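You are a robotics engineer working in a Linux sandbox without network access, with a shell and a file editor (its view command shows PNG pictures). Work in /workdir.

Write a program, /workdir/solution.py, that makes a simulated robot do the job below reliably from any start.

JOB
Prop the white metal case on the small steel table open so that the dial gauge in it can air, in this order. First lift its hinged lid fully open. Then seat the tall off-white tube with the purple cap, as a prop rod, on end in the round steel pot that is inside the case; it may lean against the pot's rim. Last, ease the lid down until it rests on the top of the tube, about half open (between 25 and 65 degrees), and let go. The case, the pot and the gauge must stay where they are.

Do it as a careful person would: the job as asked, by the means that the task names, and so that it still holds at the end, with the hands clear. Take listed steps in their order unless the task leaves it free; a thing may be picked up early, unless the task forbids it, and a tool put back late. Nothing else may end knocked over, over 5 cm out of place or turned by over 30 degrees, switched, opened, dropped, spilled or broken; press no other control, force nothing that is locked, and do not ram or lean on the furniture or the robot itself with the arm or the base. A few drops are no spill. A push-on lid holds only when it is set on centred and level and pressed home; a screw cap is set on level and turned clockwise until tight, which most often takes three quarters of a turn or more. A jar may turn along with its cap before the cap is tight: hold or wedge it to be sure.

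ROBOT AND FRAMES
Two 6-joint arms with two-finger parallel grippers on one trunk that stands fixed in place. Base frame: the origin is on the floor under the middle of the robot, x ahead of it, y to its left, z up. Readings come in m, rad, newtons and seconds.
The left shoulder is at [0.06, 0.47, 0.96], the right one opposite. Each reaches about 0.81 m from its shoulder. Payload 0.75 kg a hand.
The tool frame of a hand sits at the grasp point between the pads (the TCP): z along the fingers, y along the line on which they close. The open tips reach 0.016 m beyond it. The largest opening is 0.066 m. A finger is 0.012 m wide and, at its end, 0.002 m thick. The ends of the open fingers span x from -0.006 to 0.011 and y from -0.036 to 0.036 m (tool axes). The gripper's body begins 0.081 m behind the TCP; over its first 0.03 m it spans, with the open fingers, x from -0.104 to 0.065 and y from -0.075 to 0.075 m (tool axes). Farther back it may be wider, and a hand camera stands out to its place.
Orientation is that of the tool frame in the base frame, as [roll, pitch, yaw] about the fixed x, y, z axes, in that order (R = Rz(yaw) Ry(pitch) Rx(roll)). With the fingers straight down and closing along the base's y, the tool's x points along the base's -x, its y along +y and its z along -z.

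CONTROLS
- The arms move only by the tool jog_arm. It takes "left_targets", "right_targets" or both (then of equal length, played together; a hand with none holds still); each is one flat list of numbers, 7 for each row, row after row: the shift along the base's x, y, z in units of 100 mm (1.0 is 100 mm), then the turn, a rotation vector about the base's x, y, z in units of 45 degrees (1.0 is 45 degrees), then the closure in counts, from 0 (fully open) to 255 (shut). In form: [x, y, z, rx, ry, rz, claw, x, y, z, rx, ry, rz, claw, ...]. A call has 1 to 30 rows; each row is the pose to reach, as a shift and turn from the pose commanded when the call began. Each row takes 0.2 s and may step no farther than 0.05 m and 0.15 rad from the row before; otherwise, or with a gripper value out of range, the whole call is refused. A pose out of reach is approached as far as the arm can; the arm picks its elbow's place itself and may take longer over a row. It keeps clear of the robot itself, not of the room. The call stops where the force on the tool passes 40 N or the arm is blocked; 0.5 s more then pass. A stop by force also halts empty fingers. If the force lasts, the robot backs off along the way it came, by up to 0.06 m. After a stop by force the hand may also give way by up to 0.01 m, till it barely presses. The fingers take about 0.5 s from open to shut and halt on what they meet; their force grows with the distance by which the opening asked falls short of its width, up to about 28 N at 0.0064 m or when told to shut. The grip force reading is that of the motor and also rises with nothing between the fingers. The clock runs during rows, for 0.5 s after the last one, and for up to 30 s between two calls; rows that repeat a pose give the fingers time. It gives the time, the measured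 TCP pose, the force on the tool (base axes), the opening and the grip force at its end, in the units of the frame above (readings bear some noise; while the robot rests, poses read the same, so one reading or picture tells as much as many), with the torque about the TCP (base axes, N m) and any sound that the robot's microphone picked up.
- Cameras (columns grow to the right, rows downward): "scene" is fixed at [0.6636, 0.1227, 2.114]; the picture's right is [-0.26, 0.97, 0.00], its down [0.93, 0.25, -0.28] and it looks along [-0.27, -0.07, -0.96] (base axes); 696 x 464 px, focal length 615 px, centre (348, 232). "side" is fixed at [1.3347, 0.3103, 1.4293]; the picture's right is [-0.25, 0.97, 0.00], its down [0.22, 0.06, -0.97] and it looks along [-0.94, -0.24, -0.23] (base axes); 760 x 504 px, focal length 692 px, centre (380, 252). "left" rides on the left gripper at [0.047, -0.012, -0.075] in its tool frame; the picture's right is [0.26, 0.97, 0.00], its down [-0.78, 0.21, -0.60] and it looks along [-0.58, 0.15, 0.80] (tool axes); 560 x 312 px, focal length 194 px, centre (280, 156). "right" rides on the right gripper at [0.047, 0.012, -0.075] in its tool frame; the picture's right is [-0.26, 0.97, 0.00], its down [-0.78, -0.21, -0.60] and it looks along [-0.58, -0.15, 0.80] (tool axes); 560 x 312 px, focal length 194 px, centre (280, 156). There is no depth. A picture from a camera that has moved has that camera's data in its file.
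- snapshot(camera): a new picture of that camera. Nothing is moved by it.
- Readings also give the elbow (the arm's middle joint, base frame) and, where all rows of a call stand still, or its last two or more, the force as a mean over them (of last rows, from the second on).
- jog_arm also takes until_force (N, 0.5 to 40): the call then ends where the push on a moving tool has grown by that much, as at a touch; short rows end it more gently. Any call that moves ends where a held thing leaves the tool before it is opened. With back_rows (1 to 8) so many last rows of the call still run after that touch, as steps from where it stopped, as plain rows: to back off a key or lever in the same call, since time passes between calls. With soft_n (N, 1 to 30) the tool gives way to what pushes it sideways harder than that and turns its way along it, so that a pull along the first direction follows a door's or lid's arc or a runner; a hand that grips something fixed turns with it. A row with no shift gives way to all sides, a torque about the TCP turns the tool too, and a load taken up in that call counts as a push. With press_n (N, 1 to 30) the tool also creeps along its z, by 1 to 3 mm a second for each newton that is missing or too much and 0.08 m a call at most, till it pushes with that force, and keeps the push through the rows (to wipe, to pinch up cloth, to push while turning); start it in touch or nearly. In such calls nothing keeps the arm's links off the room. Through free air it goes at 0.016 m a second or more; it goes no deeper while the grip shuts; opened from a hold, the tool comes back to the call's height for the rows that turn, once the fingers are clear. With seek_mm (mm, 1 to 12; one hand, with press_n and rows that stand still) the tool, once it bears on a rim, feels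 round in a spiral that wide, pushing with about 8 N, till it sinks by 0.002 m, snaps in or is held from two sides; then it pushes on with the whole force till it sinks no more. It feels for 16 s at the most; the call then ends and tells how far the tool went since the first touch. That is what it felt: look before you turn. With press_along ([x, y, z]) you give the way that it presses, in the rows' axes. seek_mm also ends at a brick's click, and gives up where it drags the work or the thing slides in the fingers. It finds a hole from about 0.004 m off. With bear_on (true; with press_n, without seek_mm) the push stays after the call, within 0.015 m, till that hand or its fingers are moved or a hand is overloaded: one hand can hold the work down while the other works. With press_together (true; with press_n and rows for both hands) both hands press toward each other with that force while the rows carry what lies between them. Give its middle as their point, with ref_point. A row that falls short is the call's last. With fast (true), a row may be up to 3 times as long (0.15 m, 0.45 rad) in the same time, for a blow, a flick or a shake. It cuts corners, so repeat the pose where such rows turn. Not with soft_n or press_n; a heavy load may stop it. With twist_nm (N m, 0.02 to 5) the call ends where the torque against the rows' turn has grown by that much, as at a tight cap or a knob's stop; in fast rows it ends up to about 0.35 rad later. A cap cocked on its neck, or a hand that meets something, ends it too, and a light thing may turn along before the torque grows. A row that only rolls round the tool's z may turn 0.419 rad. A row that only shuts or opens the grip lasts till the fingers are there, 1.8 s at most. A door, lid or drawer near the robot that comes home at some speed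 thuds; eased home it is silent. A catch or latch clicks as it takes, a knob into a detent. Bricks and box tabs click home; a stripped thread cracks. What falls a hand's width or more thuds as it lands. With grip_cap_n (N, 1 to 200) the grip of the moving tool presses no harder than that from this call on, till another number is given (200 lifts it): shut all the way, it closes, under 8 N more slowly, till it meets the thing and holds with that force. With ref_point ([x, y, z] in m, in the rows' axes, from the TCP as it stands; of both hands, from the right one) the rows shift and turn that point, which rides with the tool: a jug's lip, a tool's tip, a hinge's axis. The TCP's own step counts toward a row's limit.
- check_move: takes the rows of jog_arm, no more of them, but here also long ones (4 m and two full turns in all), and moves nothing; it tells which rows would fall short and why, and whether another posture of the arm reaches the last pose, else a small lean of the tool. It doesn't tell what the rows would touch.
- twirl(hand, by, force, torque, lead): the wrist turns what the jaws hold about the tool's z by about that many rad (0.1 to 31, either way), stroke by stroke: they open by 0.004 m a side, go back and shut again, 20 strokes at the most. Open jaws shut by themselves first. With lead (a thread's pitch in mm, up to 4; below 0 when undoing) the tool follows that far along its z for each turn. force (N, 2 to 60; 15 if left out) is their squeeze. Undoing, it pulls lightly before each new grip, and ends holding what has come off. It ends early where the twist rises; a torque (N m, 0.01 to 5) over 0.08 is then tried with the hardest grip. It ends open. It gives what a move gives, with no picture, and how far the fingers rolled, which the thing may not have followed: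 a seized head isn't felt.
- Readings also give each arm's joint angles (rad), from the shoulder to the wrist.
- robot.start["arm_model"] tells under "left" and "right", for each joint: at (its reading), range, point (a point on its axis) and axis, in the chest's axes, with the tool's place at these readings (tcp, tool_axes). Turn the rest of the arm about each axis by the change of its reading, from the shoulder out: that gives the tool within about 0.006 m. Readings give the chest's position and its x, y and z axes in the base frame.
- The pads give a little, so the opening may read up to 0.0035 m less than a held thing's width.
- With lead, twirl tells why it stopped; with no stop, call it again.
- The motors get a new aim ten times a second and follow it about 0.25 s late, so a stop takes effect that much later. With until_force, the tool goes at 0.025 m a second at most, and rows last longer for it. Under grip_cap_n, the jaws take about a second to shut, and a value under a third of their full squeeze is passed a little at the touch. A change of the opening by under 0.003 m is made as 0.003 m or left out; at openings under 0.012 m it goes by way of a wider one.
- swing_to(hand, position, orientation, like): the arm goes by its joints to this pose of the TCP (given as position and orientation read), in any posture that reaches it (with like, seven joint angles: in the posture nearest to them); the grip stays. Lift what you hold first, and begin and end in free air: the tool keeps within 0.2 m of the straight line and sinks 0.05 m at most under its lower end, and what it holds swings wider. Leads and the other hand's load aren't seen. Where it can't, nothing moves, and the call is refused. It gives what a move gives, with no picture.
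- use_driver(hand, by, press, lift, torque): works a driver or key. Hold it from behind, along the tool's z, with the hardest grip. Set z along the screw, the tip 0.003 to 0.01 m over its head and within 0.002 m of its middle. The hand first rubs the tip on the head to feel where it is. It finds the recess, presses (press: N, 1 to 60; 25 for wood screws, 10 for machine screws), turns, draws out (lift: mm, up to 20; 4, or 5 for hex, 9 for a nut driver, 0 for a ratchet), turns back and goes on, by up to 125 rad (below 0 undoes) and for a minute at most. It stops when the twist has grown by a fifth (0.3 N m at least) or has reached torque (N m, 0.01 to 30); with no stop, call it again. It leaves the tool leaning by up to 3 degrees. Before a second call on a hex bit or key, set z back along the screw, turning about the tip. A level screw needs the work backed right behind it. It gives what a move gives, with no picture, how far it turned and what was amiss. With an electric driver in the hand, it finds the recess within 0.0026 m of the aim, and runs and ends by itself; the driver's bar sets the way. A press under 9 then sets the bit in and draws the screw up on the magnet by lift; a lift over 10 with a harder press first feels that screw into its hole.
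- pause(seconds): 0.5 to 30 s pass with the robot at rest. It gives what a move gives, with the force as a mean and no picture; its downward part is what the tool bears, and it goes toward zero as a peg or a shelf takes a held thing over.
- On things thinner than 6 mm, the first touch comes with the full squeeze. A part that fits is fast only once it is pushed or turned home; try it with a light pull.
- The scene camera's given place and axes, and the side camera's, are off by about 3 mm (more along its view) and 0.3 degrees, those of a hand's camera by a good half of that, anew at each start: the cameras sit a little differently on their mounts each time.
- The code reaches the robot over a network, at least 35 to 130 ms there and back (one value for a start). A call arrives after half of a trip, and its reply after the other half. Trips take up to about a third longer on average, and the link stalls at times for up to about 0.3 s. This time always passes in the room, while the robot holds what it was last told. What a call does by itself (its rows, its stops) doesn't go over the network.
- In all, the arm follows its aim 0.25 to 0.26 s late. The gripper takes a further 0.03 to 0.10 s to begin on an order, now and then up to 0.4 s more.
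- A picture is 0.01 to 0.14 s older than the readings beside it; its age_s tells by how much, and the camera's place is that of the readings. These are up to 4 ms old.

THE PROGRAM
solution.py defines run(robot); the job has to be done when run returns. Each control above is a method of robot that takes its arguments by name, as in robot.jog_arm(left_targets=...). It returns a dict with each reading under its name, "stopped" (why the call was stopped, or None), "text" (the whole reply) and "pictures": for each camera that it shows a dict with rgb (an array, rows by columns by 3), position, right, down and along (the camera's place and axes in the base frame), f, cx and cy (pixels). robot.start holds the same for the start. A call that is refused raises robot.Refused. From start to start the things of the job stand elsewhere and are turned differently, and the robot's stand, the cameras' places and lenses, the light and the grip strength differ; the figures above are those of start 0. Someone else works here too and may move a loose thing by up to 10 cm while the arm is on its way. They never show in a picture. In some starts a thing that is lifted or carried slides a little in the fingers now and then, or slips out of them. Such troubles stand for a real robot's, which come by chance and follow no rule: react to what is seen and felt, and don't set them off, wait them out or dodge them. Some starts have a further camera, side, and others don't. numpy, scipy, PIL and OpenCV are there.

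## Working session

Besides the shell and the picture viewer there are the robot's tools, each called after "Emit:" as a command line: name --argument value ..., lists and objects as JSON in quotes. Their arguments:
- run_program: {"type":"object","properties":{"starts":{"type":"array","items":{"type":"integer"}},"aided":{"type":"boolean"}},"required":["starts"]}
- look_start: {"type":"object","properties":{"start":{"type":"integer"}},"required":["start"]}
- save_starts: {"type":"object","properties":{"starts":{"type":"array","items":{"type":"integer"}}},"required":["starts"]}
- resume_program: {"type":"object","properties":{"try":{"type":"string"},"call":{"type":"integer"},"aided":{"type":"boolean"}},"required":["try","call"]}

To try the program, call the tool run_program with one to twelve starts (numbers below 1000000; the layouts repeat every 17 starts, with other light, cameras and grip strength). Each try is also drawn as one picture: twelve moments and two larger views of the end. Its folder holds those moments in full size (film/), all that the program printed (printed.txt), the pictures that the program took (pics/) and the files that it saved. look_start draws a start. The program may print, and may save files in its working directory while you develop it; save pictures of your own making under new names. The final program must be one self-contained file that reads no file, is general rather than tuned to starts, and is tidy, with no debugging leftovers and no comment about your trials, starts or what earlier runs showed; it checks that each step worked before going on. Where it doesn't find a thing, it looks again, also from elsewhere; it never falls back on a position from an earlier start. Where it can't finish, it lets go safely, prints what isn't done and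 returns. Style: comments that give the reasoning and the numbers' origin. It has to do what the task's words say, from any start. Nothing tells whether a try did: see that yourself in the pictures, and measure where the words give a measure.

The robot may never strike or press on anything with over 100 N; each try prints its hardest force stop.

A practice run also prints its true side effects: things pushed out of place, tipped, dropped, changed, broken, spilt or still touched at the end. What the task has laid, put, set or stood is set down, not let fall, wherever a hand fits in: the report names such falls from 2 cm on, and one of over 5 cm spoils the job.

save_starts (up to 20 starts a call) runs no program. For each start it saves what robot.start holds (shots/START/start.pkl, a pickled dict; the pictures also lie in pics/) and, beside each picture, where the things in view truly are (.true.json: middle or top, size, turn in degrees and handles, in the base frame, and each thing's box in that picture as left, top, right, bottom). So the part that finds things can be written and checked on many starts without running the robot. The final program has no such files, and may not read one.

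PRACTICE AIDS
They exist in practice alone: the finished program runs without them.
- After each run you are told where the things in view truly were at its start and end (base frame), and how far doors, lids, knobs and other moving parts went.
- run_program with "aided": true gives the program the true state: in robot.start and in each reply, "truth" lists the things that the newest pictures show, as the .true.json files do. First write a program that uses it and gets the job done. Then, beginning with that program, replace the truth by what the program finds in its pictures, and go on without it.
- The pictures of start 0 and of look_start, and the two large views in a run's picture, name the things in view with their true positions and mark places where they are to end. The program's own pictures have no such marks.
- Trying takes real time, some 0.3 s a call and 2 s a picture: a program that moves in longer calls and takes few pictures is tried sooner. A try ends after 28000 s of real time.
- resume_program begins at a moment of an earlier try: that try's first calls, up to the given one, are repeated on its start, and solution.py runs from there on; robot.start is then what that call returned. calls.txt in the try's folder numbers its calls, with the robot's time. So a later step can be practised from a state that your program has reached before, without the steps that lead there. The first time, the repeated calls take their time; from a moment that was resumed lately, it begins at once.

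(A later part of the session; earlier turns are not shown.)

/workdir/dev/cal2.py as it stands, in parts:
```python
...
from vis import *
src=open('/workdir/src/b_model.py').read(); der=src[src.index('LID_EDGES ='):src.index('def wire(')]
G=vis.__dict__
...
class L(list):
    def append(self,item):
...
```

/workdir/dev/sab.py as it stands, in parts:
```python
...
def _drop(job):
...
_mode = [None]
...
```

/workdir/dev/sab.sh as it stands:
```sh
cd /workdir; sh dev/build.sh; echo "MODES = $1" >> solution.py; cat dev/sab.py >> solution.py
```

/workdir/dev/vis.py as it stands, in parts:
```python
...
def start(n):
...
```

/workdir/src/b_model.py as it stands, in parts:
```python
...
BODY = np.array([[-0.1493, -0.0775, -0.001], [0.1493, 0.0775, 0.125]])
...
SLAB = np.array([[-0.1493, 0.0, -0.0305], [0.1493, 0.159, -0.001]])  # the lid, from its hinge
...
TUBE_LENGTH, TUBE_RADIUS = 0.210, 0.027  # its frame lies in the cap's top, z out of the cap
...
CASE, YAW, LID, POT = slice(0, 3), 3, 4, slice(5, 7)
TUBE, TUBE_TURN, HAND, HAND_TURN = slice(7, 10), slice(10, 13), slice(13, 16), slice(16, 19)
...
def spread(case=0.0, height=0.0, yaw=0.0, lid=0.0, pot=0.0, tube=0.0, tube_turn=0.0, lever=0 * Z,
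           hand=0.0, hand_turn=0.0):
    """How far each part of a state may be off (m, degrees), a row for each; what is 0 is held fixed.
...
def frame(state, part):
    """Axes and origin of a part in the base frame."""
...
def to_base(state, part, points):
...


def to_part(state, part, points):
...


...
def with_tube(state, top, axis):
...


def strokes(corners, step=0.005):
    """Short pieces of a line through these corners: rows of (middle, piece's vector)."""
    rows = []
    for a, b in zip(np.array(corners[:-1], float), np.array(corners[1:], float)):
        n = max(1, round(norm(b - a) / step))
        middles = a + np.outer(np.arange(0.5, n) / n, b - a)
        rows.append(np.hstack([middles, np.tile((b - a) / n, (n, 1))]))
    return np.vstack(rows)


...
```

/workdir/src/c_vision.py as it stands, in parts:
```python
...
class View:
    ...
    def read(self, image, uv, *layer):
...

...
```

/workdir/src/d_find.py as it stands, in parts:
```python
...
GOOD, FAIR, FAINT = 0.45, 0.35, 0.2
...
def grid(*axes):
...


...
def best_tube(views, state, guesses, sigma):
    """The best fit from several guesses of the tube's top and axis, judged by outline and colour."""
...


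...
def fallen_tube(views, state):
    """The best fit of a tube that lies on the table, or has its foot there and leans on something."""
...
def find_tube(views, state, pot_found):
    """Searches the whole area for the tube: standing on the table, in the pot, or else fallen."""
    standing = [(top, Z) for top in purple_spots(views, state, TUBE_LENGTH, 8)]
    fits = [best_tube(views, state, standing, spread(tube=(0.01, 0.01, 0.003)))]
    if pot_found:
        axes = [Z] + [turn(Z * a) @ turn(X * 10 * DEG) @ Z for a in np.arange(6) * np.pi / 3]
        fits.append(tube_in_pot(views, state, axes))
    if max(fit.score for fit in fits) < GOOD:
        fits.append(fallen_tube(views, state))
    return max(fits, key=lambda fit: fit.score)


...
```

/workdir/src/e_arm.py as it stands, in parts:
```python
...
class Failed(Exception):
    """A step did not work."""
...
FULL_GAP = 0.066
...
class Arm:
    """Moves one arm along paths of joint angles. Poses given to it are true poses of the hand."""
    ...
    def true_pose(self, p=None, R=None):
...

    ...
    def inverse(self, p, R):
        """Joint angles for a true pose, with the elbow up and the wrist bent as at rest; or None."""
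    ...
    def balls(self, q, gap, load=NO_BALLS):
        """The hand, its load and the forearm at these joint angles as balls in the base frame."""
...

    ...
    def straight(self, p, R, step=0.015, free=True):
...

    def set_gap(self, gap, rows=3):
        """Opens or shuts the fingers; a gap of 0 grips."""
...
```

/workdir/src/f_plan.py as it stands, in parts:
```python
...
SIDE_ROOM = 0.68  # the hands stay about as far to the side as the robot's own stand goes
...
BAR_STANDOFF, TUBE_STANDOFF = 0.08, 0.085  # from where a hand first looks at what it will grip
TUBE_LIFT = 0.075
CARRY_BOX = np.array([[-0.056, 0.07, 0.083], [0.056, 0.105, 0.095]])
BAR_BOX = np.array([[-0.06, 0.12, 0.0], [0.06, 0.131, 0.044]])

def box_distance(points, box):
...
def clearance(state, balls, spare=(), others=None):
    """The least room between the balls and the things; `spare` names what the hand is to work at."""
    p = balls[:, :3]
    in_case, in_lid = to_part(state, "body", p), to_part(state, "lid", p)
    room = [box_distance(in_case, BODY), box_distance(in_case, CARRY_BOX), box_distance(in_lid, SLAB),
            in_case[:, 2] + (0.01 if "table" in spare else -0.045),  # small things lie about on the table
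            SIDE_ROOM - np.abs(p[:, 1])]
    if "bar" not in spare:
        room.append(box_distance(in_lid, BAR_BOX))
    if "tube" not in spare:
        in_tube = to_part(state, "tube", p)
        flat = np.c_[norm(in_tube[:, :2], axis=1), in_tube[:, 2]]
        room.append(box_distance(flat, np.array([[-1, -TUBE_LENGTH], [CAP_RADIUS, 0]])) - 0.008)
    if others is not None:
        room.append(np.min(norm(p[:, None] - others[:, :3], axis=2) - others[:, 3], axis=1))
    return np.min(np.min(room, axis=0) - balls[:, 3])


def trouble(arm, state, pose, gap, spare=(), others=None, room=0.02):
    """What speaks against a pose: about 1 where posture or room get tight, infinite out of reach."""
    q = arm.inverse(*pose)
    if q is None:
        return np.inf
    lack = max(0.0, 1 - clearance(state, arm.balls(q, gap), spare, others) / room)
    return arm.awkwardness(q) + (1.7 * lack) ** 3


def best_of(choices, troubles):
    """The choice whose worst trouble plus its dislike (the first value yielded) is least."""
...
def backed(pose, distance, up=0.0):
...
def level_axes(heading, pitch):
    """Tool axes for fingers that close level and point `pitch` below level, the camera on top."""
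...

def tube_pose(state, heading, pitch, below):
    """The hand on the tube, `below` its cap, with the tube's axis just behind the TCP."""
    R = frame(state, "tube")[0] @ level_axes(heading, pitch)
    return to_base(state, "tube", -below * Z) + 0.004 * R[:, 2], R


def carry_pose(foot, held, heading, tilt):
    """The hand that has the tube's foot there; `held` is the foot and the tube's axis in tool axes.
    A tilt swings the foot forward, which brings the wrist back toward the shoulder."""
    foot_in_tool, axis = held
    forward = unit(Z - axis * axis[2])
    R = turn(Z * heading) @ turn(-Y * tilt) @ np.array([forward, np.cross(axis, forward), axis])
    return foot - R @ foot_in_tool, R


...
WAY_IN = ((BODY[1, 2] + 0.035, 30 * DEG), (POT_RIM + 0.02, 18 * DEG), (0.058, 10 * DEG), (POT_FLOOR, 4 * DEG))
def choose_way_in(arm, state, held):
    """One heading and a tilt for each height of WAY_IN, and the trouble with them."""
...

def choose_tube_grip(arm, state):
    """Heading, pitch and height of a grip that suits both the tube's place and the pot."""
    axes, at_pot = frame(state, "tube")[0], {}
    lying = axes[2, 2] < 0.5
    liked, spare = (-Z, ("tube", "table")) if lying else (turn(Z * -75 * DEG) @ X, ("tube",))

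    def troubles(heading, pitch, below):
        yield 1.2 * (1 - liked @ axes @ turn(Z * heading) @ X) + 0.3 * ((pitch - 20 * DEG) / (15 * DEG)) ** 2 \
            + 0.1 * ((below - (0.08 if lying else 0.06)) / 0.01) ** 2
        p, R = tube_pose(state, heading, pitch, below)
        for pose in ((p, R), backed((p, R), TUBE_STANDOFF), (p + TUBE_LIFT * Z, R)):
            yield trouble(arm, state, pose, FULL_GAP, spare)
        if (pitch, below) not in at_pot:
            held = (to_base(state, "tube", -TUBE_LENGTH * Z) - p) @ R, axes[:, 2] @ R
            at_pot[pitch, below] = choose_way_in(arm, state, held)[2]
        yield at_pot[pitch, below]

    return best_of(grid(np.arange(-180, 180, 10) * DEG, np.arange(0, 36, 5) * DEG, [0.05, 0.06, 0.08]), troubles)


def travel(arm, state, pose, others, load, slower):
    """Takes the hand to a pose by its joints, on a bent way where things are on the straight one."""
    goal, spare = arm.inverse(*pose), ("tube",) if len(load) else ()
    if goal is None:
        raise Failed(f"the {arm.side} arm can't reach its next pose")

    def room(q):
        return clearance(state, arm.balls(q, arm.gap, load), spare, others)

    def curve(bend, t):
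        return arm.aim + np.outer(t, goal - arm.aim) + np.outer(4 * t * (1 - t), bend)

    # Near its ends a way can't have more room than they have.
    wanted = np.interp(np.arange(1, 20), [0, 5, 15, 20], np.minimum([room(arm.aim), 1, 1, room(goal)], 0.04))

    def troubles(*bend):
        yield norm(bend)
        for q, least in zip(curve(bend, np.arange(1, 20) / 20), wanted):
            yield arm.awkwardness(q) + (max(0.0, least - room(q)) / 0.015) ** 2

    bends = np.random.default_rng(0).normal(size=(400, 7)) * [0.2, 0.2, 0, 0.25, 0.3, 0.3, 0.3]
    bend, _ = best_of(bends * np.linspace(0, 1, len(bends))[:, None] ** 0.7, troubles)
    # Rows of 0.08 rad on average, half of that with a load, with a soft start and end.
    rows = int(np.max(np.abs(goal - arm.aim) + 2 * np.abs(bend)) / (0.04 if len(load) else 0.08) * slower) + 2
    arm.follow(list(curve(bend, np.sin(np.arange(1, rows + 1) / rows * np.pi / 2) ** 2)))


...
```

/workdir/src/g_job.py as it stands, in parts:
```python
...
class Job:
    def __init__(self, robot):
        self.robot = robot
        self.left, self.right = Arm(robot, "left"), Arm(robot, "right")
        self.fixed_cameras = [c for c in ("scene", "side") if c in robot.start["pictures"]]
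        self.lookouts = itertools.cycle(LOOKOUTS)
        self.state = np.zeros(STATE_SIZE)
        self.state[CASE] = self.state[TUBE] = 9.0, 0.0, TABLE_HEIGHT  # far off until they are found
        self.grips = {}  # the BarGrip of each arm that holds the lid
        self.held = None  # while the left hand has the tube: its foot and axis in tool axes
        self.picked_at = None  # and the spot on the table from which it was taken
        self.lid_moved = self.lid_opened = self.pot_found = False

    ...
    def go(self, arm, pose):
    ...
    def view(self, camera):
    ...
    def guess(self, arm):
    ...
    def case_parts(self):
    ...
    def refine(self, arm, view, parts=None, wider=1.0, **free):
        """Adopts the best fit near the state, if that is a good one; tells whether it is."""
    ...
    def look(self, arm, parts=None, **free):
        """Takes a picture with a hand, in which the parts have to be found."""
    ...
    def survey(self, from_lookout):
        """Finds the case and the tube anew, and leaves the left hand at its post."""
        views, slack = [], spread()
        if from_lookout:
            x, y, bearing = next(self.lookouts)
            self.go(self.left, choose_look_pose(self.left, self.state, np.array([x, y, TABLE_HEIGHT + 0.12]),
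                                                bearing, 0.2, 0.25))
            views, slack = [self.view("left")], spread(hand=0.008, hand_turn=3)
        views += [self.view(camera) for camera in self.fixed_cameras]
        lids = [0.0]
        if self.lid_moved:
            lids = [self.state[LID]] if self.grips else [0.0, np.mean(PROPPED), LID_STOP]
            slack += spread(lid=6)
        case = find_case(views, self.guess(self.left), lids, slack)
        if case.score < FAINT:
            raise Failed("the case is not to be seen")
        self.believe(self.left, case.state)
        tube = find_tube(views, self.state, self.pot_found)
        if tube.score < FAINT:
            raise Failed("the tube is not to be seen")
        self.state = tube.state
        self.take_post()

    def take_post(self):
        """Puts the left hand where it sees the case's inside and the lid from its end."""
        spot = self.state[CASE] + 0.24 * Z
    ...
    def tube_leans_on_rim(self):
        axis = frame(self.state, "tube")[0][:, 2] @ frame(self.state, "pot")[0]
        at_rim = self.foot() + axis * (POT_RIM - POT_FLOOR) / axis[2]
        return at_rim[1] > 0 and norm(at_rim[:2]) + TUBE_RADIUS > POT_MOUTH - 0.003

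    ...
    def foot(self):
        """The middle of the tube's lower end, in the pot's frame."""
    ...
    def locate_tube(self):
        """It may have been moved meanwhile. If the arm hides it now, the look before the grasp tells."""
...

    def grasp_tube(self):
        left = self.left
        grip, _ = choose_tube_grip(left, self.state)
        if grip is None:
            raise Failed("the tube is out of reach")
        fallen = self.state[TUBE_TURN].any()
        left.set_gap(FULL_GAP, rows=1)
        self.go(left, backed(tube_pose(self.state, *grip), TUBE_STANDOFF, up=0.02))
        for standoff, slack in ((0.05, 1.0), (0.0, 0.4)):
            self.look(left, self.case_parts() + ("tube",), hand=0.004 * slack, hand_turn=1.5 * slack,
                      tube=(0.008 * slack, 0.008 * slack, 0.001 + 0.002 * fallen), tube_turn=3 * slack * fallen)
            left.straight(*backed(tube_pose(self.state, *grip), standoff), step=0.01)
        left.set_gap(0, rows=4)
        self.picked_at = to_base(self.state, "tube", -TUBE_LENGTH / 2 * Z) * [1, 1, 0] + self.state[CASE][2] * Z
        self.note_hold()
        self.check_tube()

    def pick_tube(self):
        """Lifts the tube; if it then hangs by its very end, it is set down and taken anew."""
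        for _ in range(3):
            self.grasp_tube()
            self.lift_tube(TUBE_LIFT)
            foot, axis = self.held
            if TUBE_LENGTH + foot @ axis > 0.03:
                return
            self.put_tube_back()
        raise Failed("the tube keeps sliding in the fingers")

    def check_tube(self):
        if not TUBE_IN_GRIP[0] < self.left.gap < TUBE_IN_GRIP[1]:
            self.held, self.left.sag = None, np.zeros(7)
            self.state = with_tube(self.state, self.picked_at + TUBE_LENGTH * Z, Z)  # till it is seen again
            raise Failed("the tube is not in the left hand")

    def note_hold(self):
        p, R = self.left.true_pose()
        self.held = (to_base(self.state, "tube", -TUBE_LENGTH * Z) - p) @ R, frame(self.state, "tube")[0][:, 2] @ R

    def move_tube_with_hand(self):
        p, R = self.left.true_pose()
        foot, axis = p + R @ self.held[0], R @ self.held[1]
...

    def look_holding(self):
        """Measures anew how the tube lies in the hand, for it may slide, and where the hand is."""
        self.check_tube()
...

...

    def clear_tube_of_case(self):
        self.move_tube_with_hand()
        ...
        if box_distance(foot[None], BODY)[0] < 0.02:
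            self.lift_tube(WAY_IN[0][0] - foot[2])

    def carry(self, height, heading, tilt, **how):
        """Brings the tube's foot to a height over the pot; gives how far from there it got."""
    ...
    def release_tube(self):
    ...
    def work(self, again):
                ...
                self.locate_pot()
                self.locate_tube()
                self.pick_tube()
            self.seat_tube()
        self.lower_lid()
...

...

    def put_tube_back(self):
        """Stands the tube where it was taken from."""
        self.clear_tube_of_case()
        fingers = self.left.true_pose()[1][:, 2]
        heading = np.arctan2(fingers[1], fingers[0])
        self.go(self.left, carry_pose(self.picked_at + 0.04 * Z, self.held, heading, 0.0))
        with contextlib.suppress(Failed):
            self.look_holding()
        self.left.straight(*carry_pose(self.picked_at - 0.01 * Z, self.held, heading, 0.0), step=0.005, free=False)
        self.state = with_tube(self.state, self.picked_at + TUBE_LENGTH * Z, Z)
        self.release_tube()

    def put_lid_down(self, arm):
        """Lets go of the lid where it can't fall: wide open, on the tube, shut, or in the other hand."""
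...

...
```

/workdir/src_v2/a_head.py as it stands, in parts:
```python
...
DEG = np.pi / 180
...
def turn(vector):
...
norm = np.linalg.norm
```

View /workdir/runs/016_start27/film.png

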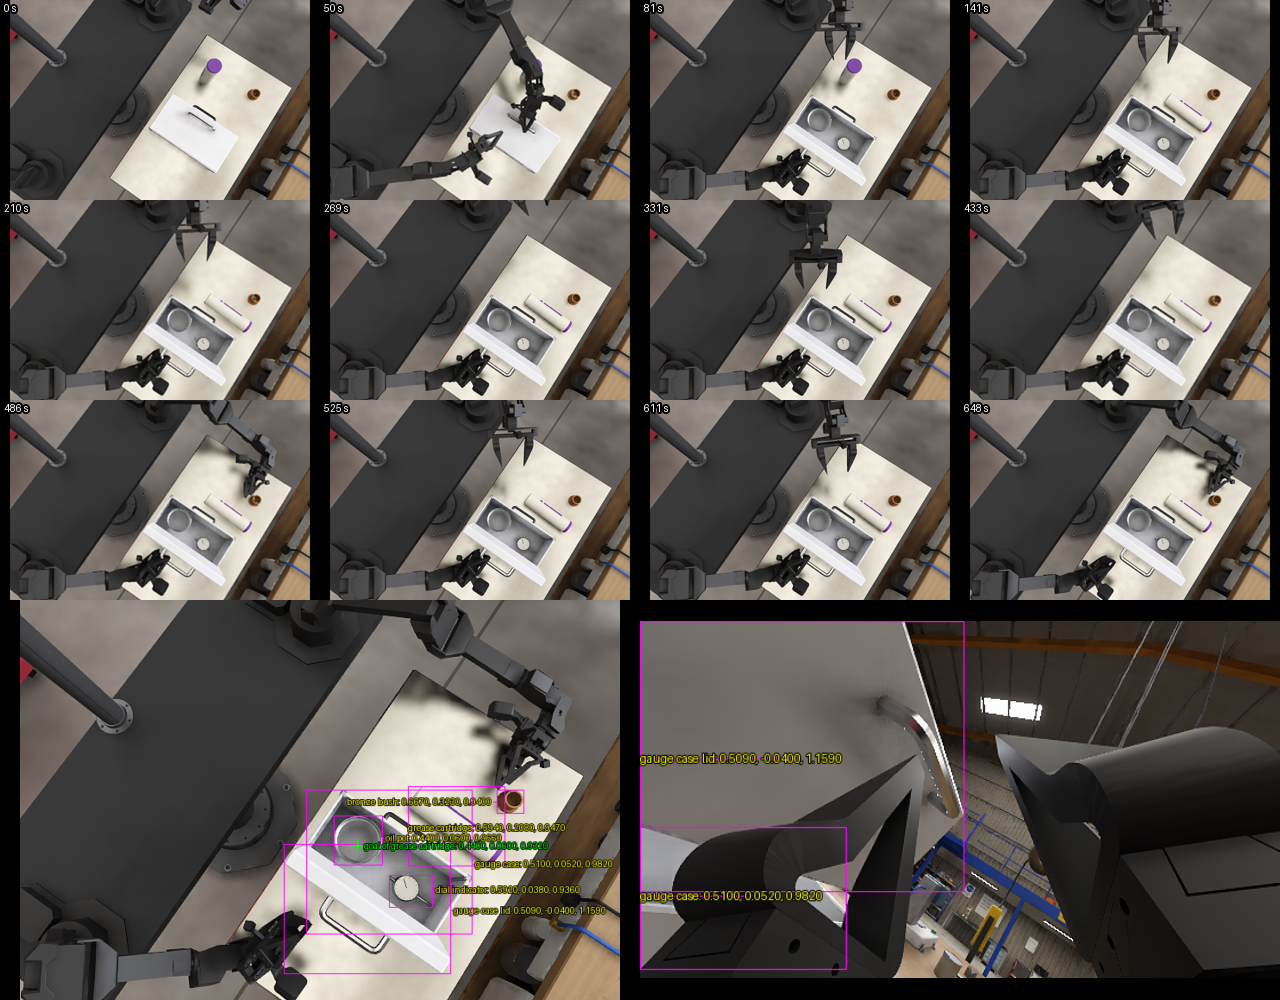

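```bash
cd /workdir && python - <<'E'
def sub(f,a,b,n=1):
    s=open(f).read(); assert s.count(a)==n,(f,a,s.count(a)); open(f,'w').write(s.replace(a,b))
def between(f,a,b,new):
    s=open(f).read(); i=s.index(a); j=s.index(b,i); open(f,'w').write(s[:i]+new+s[j:])
sub('src/b_model.py','''def strokes(''','''def tube_axis(state):
    return frame(state, "tube")[0][:, 2]


def tube_fallen(state):
    """Its sizes let it stand by itself up to a tilt of 14 degrees."""
    return tube_axis(state)[2] < np.cos(12 * DEG)


def strokes(''')
sub('src/d_find.py','''        fits.append(fallen_tube(views, state))
''','''        fits += [fit for fit in [fallen_tube(views, state)] if tube_fallen(fit.state)]
''')
sub('src/f_plan.py','''    room = [box_distance(in_case, BODY), box_distance(in_case, CARRY_BOX), box_distance(in_lid, SLAB),
            in_case[:, 2] + (0.01 if "table" in spare else -0.045),  # small things lie about on the table
            SIDE_ROOM - np.abs(p[:, 1])]
''','''    # Small things lie about on the table, so only the fingers ever go lower than those.
    lowest = np.where((balls[:, 3] < 0.01) & ("table" in spare), -0.015, 0.045)
    room = [box_distance(in_case, BODY), box_distance(in_case, CARRY_BOX), box_distance(in_lid, SLAB),
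            in_case[:, 2] - lowest, SIDE_ROOM - np.abs(p[:, 1])]
''')
between('src/f_plan.py','def tube_pose(','def carry_pose(','''def tube_pose(state, heading, pitch, below, roll=0.0):
    """The hand on the tube, `below` its cap, with the tube's axis just behind the TCP."""
    R = frame(state, "tube")[0] @ level_axes(heading, pitch) @ turn(Z * roll)
    return to_base(state, "tube", -below * Z) + 0.004 * R[:, 2], R


''')
between('src/f_plan.py','def choose_tube_grip(','def travel(','''def pick_troubles(arm, state, pose, spare):
    p, R = pose
    for pose in ((p, R), backed((p, R), TUBE_STANDOFF), (p + TUBE_LIFT * Z, R)):
        yield trouble(arm, state, pose, FULL_GAP, spare)


def choose_standing_grip(arm, state):
    """A grip under the cap that suits both the tube's place and the pot, and its trouble."""
    at_pot = {}

    def troubles(heading, pitch, below):
        yield 1.2 * (1 - np.cos(heading + 75 * DEG)) + 0.3 * (pitch / (15 * DEG) - 1.3) ** 2 + 10 * (0.06 - below)
        p, R = tube_pose(state, heading, pitch, below)
        yield from pick_troubles(arm, state, (p, R), ("tube",))
        if (pitch, below) not in at_pot:
            held = (to_base(state, "tube", -TUBE_LENGTH * Z) - p) @ R, tube_axis(state) @ R
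            at_pot[pitch, below] = choose_way_in(arm, state, held)[2]
        yield at_pot[pitch, below]

    return best_of(grid(HEADINGS, np.arange(0, 36, 5) * DEG, [0.05, 0.06]), troubles)


def choose_fallen_grip(arm, state):
    """A grip from above at the tube's middle, where it won't swing in the fingers, and its trouble."""
    def troubles(*grip):
        pose = tube_pose(state, *grip)
        yield 3 * (1 + pose[1][2, 2]) + grip[-1] / 10
        yield from pick_troubles(arm, state, pose, ("tube", "table"))

    return best_of(grid(HEADINGS, np.arange(-10, 41, 10) * DEG, [TUBE_LENGTH / 2], [0.0, np.pi]), troubles)


def choose_way_down(arm, state, held, spot):
    """The heading with which to stand the tube on a spot of the table."""
    def troubles(heading):
        pose = carry_pose(spot, held, heading, 0.0)
        q = arm.inverse(*pose)
        yield np.inf if q is None else 0.1 * norm(q - arm.aim)
        yield from pick_troubles(arm, state, pose, ("tube",))

    choice, _ = best_of(HEADINGS[:, None], troubles)
    if choice is None:
        raise Failed("there is no way to set the tube down")
    return choice[0]


''')
sub('src/f_plan.py','''TUBE_LIFT = 0.075
''','''TUBE_LIFT = 0.075
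HEADINGS = np.arange(-180, 180, 10) * DEG
''')
between('src/g_job.py','    def grasp_tube(','    def check_tube(','''    def grasp_tube(self):
        left, fallen = self.left, tube_fallen(self.state)
        grip, cost = (choose_fallen_grip if fallen else choose_standing_grip)(left, self.state)
        if cost > TOO_MUCH_TROUBLE:
            raise Failed("the tube is out of reach")
        left.set_gap(FULL_GAP, rows=1)
        self.go(left, backed(tube_pose(self.state, *grip), TUBE_STANDOFF, up=0.02))
        for standoff, slack in ((0.05, 1.0), (0.0, 0.4)):
            self.look(left, self.case_parts() + ("tube",), hand=0.004 * slack, hand_turn=1.5 * slack,
                      tube=(0.008 * slack, 0.008 * slack, 0.001 + 0.002 * fallen), tube_turn=3 * slack * fallen)
            left.straight(*backed(tube_pose(self.state, *grip), standoff), step=0.01)
        left.set_gap(0, rows=4)
        if not fallen:
            self.note_spot()
        self.note_hold()
        self.check_tube()

    def pick_tube(self):
        """Unless it then hangs well under its cap, the tube is stood on the table and taken anew."""
        for _ in range(3):
            if self.held is None:
                self.grasp_tube()
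                self.lift_tube(TUBE_LIFT)
            if self.measure_hold() and 0.03 < TUBE_LENGTH + np.dot(*self.held) < 0.085:
                return
            self.put_tube_back()
        raise Failed("the tube keeps sliding in the fingers")

    def note_spot(self):
        self.spot = np.append(to_base(self.state, "tube", -TUBE_LENGTH / 2 * Z)[:2], self.state[CASE][2])

''')
between('src/g_job.py','    def look_holding(','    def clear_tube_of_case(','''    def measure_hold(self):
        """Measures anew how the tube lies in the hand, for it may slide or swing there, and where
        the hand is. Tells whether that could be seen."""
        self.check_tube()
        self.move_tube_with_hand()
        view, (p, R), axis = self.view("left"), self.left.true_pose(), tube_axis(self.state)
        for swings in ([0], [-36, -24, -12, 12, 24, 36]):
            guesses = [(p + swung @ (self.state[TUBE] - slide * axis - p), swung @ axis)
                       for swung in [turn(R[:, 1] * swing * DEG) for swing in swings]
                       for slide in np.arange(0, 0.061, 0.015)]
            fit = best_tube([view], self.guess(self.left), guesses, spread(tube=0.005, tube_turn=3))
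            if fit.score > FAIR:
                self.state = fit.state
                self.note_hold()
                self.refine(self.left, view, hand=0.003, hand_turn=1.0)
                self.move_tube_with_hand()
                return True
        return False

    def look_holding(self):
        if not self.measure_hold():
            raise Failed("it can't be seen how the tube lies in the hand")

    def lift_tube(self, by):
        """Lifts the tube straight up, and notes how the arm sags under it."""
        left = self.left
        p, R = left.true_pose()
        left.straight(p + by * Z, R, free=False)
        left.sag += np.clip(left.aim - left.q, -0.05, 0.05)

''')
sub('src/g_job.py','''            self.lift_tube(WAY_IN[0][0] - foot[2])
''','''            self.lift_tube(WAY_IN[0][0] - foot[2])
            self.measure_hold()
''')
between('src/g_job.py','    def put_tube_back(','    def put_lid_down(','''    def put_tube_back(self):
        """Stands the tube where it stood before."""
        self.clear_tube_of_case()
        heading = choose_way_down(self.left, self.state, self.held, self.spot)
        self.go(self.left, carry_pose(self.spot + 0.05 * Z, self.held, heading, 0.0))
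        self.measure_hold()
        self.left.straight(*carry_pose(self.spot - 0.01 * Z, self.held, heading, 0.0), step=0.005, free=False)
        self.state = with_tube(self.state, self.spot + TUBE_LENGTH * Z, Z)
        self.release_tube()

''')
sub('src/g_job.py','''                self.locate_tube()
                self.pick_tube()
''','''                self.locate_tube()
            self.pick_tube()
''')
sub('src/g_job.py','''        self.picked_at = None  # and the spot on the table from which it was taken
''','''        self.spot = None  # where on the table it stood last
''')
sub('src/g_job.py','self.picked_at + TUBE_LENGTH * Z, Z)  # till','self.spot + TUBE_LENGTH * Z, Z)  # till')
sub('src/g_job.py','''        self.state = tube.state
        self.take_post()
''','''        self.state = tube.state
        if self.spot is None:
            self.note_spot()
        self.take_post()
''')
s=open('src/g_job.py').read().replace('frame(self.state, "tube")[0][:, 2]','tube_axis(self.state)'); open('src/g_job.py','w').write(s)
sub('src/f_plan.py','''def trouble(arm''','''TOO_MUCH_TROUBLE = 12  # a span 25 mm over the longest, or the hand's balls 6 mm deep in something


def trouble(arm''')
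E
grep -n picked_at src/*.py; sh dev/build.sh; cat > dev/p6.py <<'E'
exec(open('/workdir/dev/vis.py').read())
rng=np.random.default_rng(1)
for n in range(17):
    st,s=start(n); rb=types.SimpleNamespace(start=st); L,R=Arm(rb,'left'),Arm(rb,'right')
    s[POT]=-0.07,0.021; s[LID]=100*DEG
    g,c=choose_standing_grip(L,s); spot=s[TUBE]*[1,1,0]+[0,0,.92]
    out='%2d stand h%4.0f p%3.0f b%.2f c%.1f |'%(n,g[0]/DEG,g[1]/DEG,g[2],c)
    mv=[]
    for k in range(4):
        a=rng.uniform(0,6.28); t=s.copy(); t[TUBE]+=0.1*np.array([np.cos(a),np.sin(a),0])
        if box_distance(to_part(t,'body',t[TUBE]*[1,1,0]+[0,0,1.0])[None],BODY)[0]<0.055: continue
        mv.append('%.1f'%choose_standing_grip(L,t)[1])
    out+=' moved '+' '.join(mv)+' | lying'
    for k in range(8):
        a=rng.uniform(0,6.28); ax=np.array([np.cos(a),np.sin(a),0]); mid=spot+ax*0.1+[0,0,.027]
        t=with_tube(s,mid+0.105*ax,ax)
        if box_distance(to_part(t,'body',mid+np.outer(np.linspace(-.105,.105,5),ax)),BODY).min()<0.03: continue
        g,c=choose_fallen_grip(L,t); out+=' %.1f'%c
        if g is None: continue
        p,Rr=tube_pose(t,*g); held=(to_base(t,'tube',-0.21*Z)-p)@Rr,ax@Rr; L.aim=L.inverse(p,Rr)
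        h=choose_way_down(L,t,held,spot); out+='%s/%.1f'%('f' if g[3] else '',max(pick_troubles(L,t,carry_pose(spot,held,h,0.),('tube',))))
    print(out)
E
python dev/p6.py
```

```text
 0 stand h -70 p 15 b0.06 c0.1 | moved 0.0 3.1 0.2 3.2 | lying 1.8/10.8 0.6/61.4 0.7/61.4 13.9/164.8 452.2f/111.2 6.1/164.8
 1 stand h -80 p 20 b0.06 c0.0 | moved 0.0 0.0 0.0 | lying 3.6/550.1 0.5/164.8 0.7/61.4 0.4/164.8 0.1/164.8 0.4/164.8 56.3f/111.2
 2 stand h -80 p 20 b0.06 c0.0 | moved 0.0 0.0 0.0 | lying 0.2/164.8 9.1/164.8 0.4/164.8 0.1/164.8 12.6f/14.2 9.6/164.8
 3 stand h -80 p 20 b0.06 c0.0 | moved 0.0 0.0 0.0 0.0 | lying 0.1/164.8 0.7/164.8 0.3/164.8 0.3/164.8 0.7/550.1 0.3/164.8 0.3/164.8
 4 stand h -80 p 15 b0.06 c0.1 | moved 0.1 0.1 0.1 0.1 | lying 0.1/164.8 0.1/164.8 0.1/164.8 0.9f/111.2 0.6f/111.2 0.9f/14.2 0.1/164.8
 5 stand h -80 p 15 b0.06 c0.1 | moved 0.1 0.2 0.1 0.1 | lying 0.5/61.4 2.6/61.4 inf 6.9f/111.2 0.3/164.8
 6 stand h -80 p 20 b0.06 c0.0 | moved 0.0 0.0 | lying 0.5/61.4 0.7/164.8
 7 stand h -80 p 20 b0.06 c0.1 | moved 0.1 0.1 0.1 0.1 | lying 0.5/164.8 0.3/164.8 2.4/164.8 0.4/164.8 0.2/164.8 9.5/550.1 0.4/164.8 0.1/164.8
 8 stand h -80 p 20 b0.06 c0.0 | moved 0.0 0.0 | lying 0.5/164.8 12.0f/14.2 0.2/164.8 0.4/164.8 0.1/164.8
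 9 stand h -80 p 20 b0.06 c0.0 | moved 0.1 0.0 0.0 0.0 | lying 0.2/164.8 6.0/164.8 0.4/164.8 0.1/164.8 0.4/164.8
10 stand h -80 p 20 b0.06 c0.0 | moved 0.0 0.0 0.0 0.0 | lying 0.1/164.8 0.2/164.8 0.1/164.8 0.3/164.8 0.2/164.8 0.2/164.8 0.2/164.8 0.2/164.8
11 stand h -80 p 20 b0.06 c0.0 | moved 0.1 | lying inf 0.4/164.8 15.8/550.1 0.4/164.8 1.6/164.8 7.5/164.8
12 stand h -80 p 20 b0.06 c0.0 | moved 0.0 0.0 0.2 0.0 | lying 0.1/164.8 0.3/164.8 0.5f/14.2 0.4/164.8 0.3/164.8 0.5/164.8
13 stand h -80 p 15 b0.06 c0.1 | moved 0.1 0.1 0.1 0.1 | lying 0.1/164.8 184.8f/111.2 0.3/164.8 0.1/164.8 0.2/164.8 inf
14 stand h -80 p 15 b0.06 c0.1 | moved 0.1 0.1 0.1 | lying 0.2/164.8 0.2/164.8 0.1/164.8 32.1f/111.2 0.2/164.8 173.5f/111.2 0.2/164.8
15 stand h -70 p  5 b0.05 c1.0 | moved 1.0 1.0 | lying 558.6f/111.2 4.2/0.6 inf 6.6/0.6
16 stand h -80 p 20 b0.06 c0.0 | moved 0.0 0.2 0.0 | lying 0.3/164.8 0.1/164.8 12.4/550.1 1.9/164.8 1.0/164.8 0.1/164.8
```

```bash
cd /workdir && python - <<'E'
def sub(f,a,b,n=1):
    s=open(f).read(); assert s.count(a)==n,(f,a,s.count(a)); open(f,'w').write(s.replace(a,b))
def between(f,a,b,new):
    s=open(f).read(); i=s.index(a); j=s.index(b,i); open(f,'w').write(s[:i]+new+s[j:])
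between('src/f_plan.py','def pick_troubles(','def travel(','''def pick_troubles(arm, state, pose, spare=("tube",)):
    p, R = pose
    for pose in ((p, R), backed((p, R), TUBE_STANDOFF), (p + TUBE_LIFT * Z, R)):
        yield trouble(arm, state, pose, FULL_GAP, spare)


def choose_way_down(arm, state, held, spot):
    """The heading with which to stand the tube on a spot of the table, and the trouble with it."""
    def troubles(heading):
        pose = carry_pose(spot, held, heading, 0.0)
        q = arm.inverse(*pose)
        yield np.inf if q is None else 0.1 * norm(q - arm.aim)
        yield from pick_troubles(arm, state, pose)

    choice, cost = best_of(HEADINGS[:, None], troubles)
    return None if choice is None else choice[0], cost


def choose_tube_grip(arm, state, spot):
    """The arguments of tube_pose that suit both the tube's place and its goal, and their trouble.

    A standing tube is taken under its cap, for the pot. A fallen one is taken from above at its
    middle, where it won't swing in the fingers, to be stood on the spot first."""
    fallen, at_goal = tube_fallen(state), {}
    liked = -Z if fallen else turn(Z * -75 * DEG) @ X

    def troubles(heading, *hold):
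        pitch, below, roll = hold
        pose = tube_pose(state, heading, *hold)
        yield 1.2 * (1 - liked @ turn(state[TUBE_TURN]) @ turn(Z * heading) @ X) \\
            + 0.3 * (pitch / (15 * DEG) - 1.3) ** 2 + 10 * abs(below - 0.06) + roll / 10
        yield from pick_troubles(arm, state, pose, ("tube", "table") if fallen else ("tube",))
        if hold not in at_goal:
            held = hold_of(state, pose)
            at_goal[hold] = (choose_way_down(arm, state, held, spot) if fallen else choose_way_in(arm, state, held))[-1]
        yield at_goal[hold]

    belows, rolls = ([TUBE_LENGTH / 2], [0.0, np.pi]) if fallen else ([0.05, 0.06], [0.0])
    return best_of(grid(HEADINGS, np.arange(0, 46, 5) * DEG, belows, rolls), troubles)


''')
sub('src/f_plan.py','''def carry_pose(foot, held, heading, tilt):
    """The hand that has the tube's foot there; `held` is the foot and the tube's axis in tool axes.
''','''def hold_of(state, pose):
    """The tube's foot and axis in the tool axes of a hand in this pose."""
    p, R = pose
    return (to_base(state, "tube", -TUBE_LENGTH * Z) - p) @ R, tube_axis(state) @ R


def carry_pose(foot, held, heading, tilt):
    """The hand that has the tube's foot there; `held` is the foot and the tube's axis in tool axes.
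''')
sub('src/g_job.py',"(choose_fallen_grip if fallen else choose_standing_grip)(left, self.state)","choose_tube_grip(left, self.state, self.spot)")
between('src/g_job.py','    def note_hold(','    def move_tube_with_hand(','')
s=open('src/g_job.py').read().replace('self.note_hold()','self.held = hold_of(self.state, self.left.true_pose())'); open('src/g_job.py','w').write(s)
sub('src/g_job.py','''        heading = choose_way_down(self.left, self.state, self.held, self.spot)
''','''        heading, _ = choose_way_down(self.left, self.state, self.held, self.spot)
        if heading is None:
            raise Failed("there is no way to set the tube down")
''')
s=open('dev/p6.py').read()
s=s.replace("choose_standing_grip(L,s); spot=s[TUBE]*[1,1,0]+[0,0,.92]","choose_tube_grip(L,s,None); spot=s[TUBE]*[1,1,0]+[0,0,.92]").replace("choose_standing_grip(L,t)","choose_tube_grip(L,t,spot)").replace("choose_fallen_grip(L,t)","choose_tube_grip(L,t,spot)")
s=s.replace("h=choose_way_down(L,t,held,spot); out+='%s/%.1f'%('f' if g[3] else '',","h,_=choose_way_down(L,t,held,spot); out+='%s%d/%.1f'%('f' if g[3] else 'p',round(g[1]/DEG),")
open('dev/p6.py','w').write(s)
E
sh dev/build.sh; time python dev/p6.py
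```

```text
 0 stand h -70 p 15 b0.06 c0.1 | moved 0.0 3.1 0.2 3.2 | lying 2.1f15/0.3 3.3p25/2.1 3.4f10/1.6 15.8f0/14.2 inf 8.3f5/5.9
 1 stand h -80 p 20 b0.06 c0.0 | moved 0.0 0.0 0.0 | lying 10.5f5/5.9 3.4f10/1.6 2.2f15/0.1 2.6f15/0.1 1.6f15/0.1 2.7f15/0.1 321.7f0/14.2
 2 stand h -80 p 20 b0.06 c0.0 | moved 0.0 0.0 0.0 | lying 1.9f15/0.1 11.6f5/5.9 2.6f15/0.1 1.8f15/0.1 12.5f5/5.9 12.2f5/5.9
 3 stand h -80 p 20 b0.06 c0.0 | moved 0.0 0.0 0.0 0.0 | lying 1.6f15/0.1 7.2f5/5.9 2.2f15/0.1 2.3f15/0.1 7.2f5/5.9 2.2f15/0.1 2.4f15/0.1
 4 stand h -80 p 15 b0.06 c0.1 | moved 0.1 0.1 0.1 0.1 | lying 1.6f15/0.1 1.7f15/0.1 1.6f15/0.1 7.2f5/5.9 8.0f5/5.9 7.3f5/5.9 1.5f15/0.1
 5 stand h -80 p 15 b0.06 c0.1 | moved 0.1 0.2 0.1 0.1 | lying 1.7f15/0.1 3.5f10/1.6 inf 15.7f0/14.2 2.3f15/0.1
 6 stand h -80 p 20 b0.06 c0.0 | moved 0.0 0.0 | lying 1.8f15/0.1 2.8f10/1.6
 7 stand h -80 p 20 b0.06 c0.1 | moved 0.1 0.1 0.1 0.1 | lying 2.7f10/1.6 2.4f15/0.1 5.1f10/1.6 2.5f15/0.1 3.5p25/2.1 19.5f0/14.2 2.6f15/0.1 2.0f15/0.1
 8 stand h -80 p 20 b0.06 c0.0 | moved 0.0 0.0 | lying 2.7f10/1.6 15.5f25/0.0 2.6f15/0.1 2.6f15/0.1 1.6f15/0.1
 9 stand h -80 p 20 b0.06 c0.0 | moved 0.1 0.0 0.0 0.0 | lying 2.1f15/0.1 8.4f5/5.9 2.7f10/1.6 1.8f15/0.1 2.5f15/0.1
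10 stand h -80 p 20 b0.06 c0.0 | moved 0.0 0.0 0.0 0.0 | lying 1.8f15/0.1 1.9f15/0.1 2.6f10/1.6 2.2f15/0.1 1.9f15/0.1 2.1f15/0.1 2.0f15/0.1 2.0f15/0.1
11 stand h -80 p 20 b0.06 c0.0 | moved 0.1 | lying inf 1.4f15/0.1 28.0f0/14.2 2.5f15/0.1 2.6f10/1.6 10.1f5/5.9
12 stand h -80 p 20 b0.06 c0.0 | moved 0.0 0.0 0.2 0.0 | lying 1.6f15/0.1 2.3f15/0.1 2.7f10/1.6 2.6f15/0.1 2.4f15/0.1 2.7f10/1.6
13 stand h -80 p 15 b0.06 c0.1 | moved 0.1 0.1 0.1 0.1 | lying 2.8p25/2.1 643.3f0/14.2 2.0f15/0.1 1.7f15/0.1 3.3p25/2.1 inf
14 stand h -80 p 15 b0.06 c0.1 | moved 0.1 0.1 0.1 | lying 2.5f15/0.1 2.6f15/0.1 1.7f15/0.1 124.7f0/14.2 2.0f15/0.1 inf 2.1f15/0.1
15 stand h -70 p  5 b0.05 c1.0 | moved 1.0 1.0 | lying inf 2.9p25/2.1 inf 6.8p30/0.6
16 stand h -80 p 20 b0.06 c0.0 | moved 0.0 0.2 0.0 | lying 2.4f15/0.1 1.8f15/0.1 22.7f0/14.2 4.3f10/1.6 2.4f15/0.1 1.5f15/0.1
real	1m32.949s
user	1m33.088s
sys	0m0.044s
```

```bash
cd /workdir && python - <<'E'
def sub(f,a,b,n=1):
    s=open(f).read(); assert s.count(a)==n,(f,a,s.count(a)); open(f,'w').write(s.replace(a,b))
sub('src/f_plan.py','''    lowest = np.where((balls[:, 3] < 0.01) & ("table" in spare), -0.015, 0.045)
''','''    lowest = np.where(balls[:, 3] < 0.01, -0.015, 0.03) if "table" in spare else 0.045
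''')
open('dev/sab.py','a').write('''
_lift = Job.lift_tube
def _lift2(self, by):
    m = _mode[0].split()
    if m[0] == 'topple' and not _fired:
        p, R = self.left.true_pose(); w = turn(Z * float(m[1]) * DEG) @ Y * 24 * DEG
        self.left.straight(p + 0.035 * Z, turn(w) @ R, free=False); _drop(self)
    _lift(self, by)
Job.lift_tube = _lift2
''')
E
sh dev/sab.sh "['topple 0','topple 30','topple 60', 'topple 90', 'topple 10 noside']"
```

```text
(no output)
```

Emit:
run_program --starts '[19,21,24,25,30,37]' --aided true

```text
start 19: the program ran to its end; ended at 128 s after 79 calls; force stops 0; side effects: none; picture: runs/017_start19/film.png
truly, at the start (base frame, m): gauge case lid middle [0.46, 0.002, 1.063], turned to -0.0 degrees (shut 0.0, open 100.0); grease cartridge middle [0.356, 0.18, 1.025], turned -7.0 degrees; bronze bush middle [0.6, 0.301, 0.94], turned 90.0 degrees
truly, at the end (base frame, m): gauge case lid middle [0.461, -0.009, 1.12], turned to 41.9 degrees (shut 0.0, open 100.0); grease cartridge middle [0.39, 0.048, 1.04], turned 0.0 degrees; gauge case middle [0.461, 0.014, 0.982], turned 180.0 degrees; oil pot middle [0.39, 0.022, 0.966], turned 90.0 degrees; dial indicator middle [0.543, 0.002, 0.936], turned 90.0 degrees; bronze bush middle [0.6, 0.301, 0.94], turned 90.0 degrees
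truly, parts that move: gauge case lid turns from 0 (shut) to 100 (open) degrees: -0 at the start, -0 to 100 on the way, 41.9 at the end

start 21: the program ran to its end; ended at 153 s after 92 calls; force stops 0; side effects: none; picture: runs/017_start21/film.png
truly, at the start (base frame, m): gauge case lid middle [0.46, -0.098, 1.063], turned to -0.0 degrees (shut 0.0, open 100.0); grease cartridge middle [0.322, 0.174, 1.025], turned 31.0 degrees; gauge case middle [0.46, -0.086, 0.982], turned -180.0 degrees
truly, at the end (base frame, m): gauge case lid middle [0.459, -0.112, 1.122], turned to 43.5 degrees (shut 0.0, open 100.0); grease cartridge middle [0.389, -0.055, 1.04], turned 13.0 degrees; gauge case middle [0.459, -0.088, 0.982], turned 180.0 degrees; oil pot middle [0.389, -0.08, 0.967], turned 90.0 degrees; dial indicator middle [0.542, -0.101, 0.936], turned 90.0 degrees; bronze bush middle [0.6, 0.201, 0.94], turned 90.0 degrees
truly, parts that move: gauge case lid turns from 0 (shut) to 100 (open) degrees: -0 at the start, -0 to 100 on the way, 43.5 at the end

start 24: the program ran to its end; ended at 139 s after 83 calls; force stops 0; side effects: none; picture: runs/017_start24/film.png
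truly, at the start (base frame, m): gauge case lid middle [0.46, -0.127, 1.063], turned to -0.0 degrees (shut 0.0, open 100.0); grease cartridge middle [0.464, 0.177, 1.025], turned 101.0 degrees; oil pot middle [0.39, -0.108, 0.966], turned 90.0 degrees; gauge case middle [0.46, -0.115, 0.982], turned -180.0 degrees
truly, at the end (base frame, m): gauge case lid middle [0.461, -0.138, 1.122], turned to 43.5 degrees (shut 0.0, open 100.0); grease cartridge middle [0.389, -0.081, 1.04], turned 103.0 degrees; gauge case middle [0.461, -0.114, 0.982], turned 180.0 degrees; oil pot middle [0.391, -0.105, 0.966], turned 90.0 degrees; dial indicator middle [0.544, -0.127, 0.936], turned 90.0 degrees; bronze bush middle [0.6, 0.172, 0.94], turned 90.0 degrees
truly, parts that move: gauge case lid turns from 0 (shut) to 100 (open) degrees: -0 at the start, -0 to 98.6 on the way, 43.5 at the end

start 25: the program ran to its end; ended at 275 s after 134 calls; force stops 0; side effects: none; picture: runs/017_start25/film.png
truly, at the start (base frame, m): gauge case lid middle [0.46, -0.027, 1.063], turned to -0.0 degrees (shut 0.0, open 100.0); grease cartridge middle [0.347, 0.152, 1.025], turned 1.0 degrees; bronze bush middle [0.6, 0.272, 0.94], turned 90.0 degrees
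truly, at the end (base frame, m): gauge case lid middle [0.463, -0.037, 1.122], turned to 43.7 degrees (shut 0.0, open 100.0); grease cartridge middle [0.389, 0.02, 1.04], turned -45.0 degrees; gauge case middle [0.463, -0.013, 0.982], turned -180.0 degrees; oil pot middle [0.393, -0.004, 0.967], turned 90.0 degrees; dial indicator middle [0.546, -0.025, 0.936], turned 90.0 degrees
truly, parts that move: gauge case lid turns from 0 (shut) to 100 (open) degrees: -0 at the start, -0 to 99.2 on the way, 43.7 at the end

start 30: the program ran to its end; ended at 268 s after 129 calls; force stops 0; side effects: none; picture: runs/017_start30/film.png
truly, at the start (base frame, m): gauge case lid middle [0.46, -0.103, 1.063], turned to -0.0 degrees (shut 0.0, open 100.0); grease cartridge middle [0.502, 0.12, 1.025], turned 30.0 degrees; gauge case middle [0.46, -0.091, 0.982], turned -180.0 degrees; oil pot middle [0.39, -0.084, 0.966], turned 90.0 degrees
truly, at the end (base frame, m): gauge case lid middle [0.46, -0.116, 1.123], turned to 43.8 degrees (shut 0.0, open 100.0); grease cartridge middle [0.391, -0.06, 1.04], turned -10.0 degrees; gauge case middle [0.46, -0.092, 0.982], turned -180.0 degrees; oil pot middle [0.39, -0.084, 0.966], turned 91.0 degrees; dial indicator middle [0.543, -0.104, 0.936], turned 90.0 degrees; bronze bush middle [0.6, 0.196, 0.94], turned 90.0 degrees
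truly, parts that move: gauge case lid turns from 0 (shut) to 100 (open) degrees: -0 at the start, -0 to 100 on the way, 43.8 at the end

start 37: the program ran to its end; ended at 128 s after 78 calls; force stops 0; side effects: none; picture: runs/017_start37/film.png
truly, at the start (base frame, m): gauge case lid middle [0.405, 0.001, 1.063], turned to -0.0 degrees (shut 0.0, open 100.0); grease cartridge middle [0.436, 0.303, 1.025], turned -171.0 degrees; bronze bush middle [0.545, 0.3, 0.94], turned 90.0 degrees
truly, at the end (base frame, m): gauge case lid middle [0.405, -0.012, 1.123], turned to 44.0 degrees (shut 0.0, open 100.0); grease cartridge middle [0.334, 0.045, 1.04], turned -176.0 degrees; gauge case middle [0.405, 0.012, 0.982], turned -180.0 degrees; oil pot middle [0.334, 0.021, 0.967], turned 88.0 degrees; dial indicator middle [0.488, 0.0, 0.936], turned 90.0 degrees; bronze bush middle [0.545, 0.3, 0.94], turned 90.0 degrees
truly, parts that move: gauge case lid turns from 0 (shut) to 100 (open) degrees: -0 at the start, -0 to 99.5 on the way, 44 at the end
```

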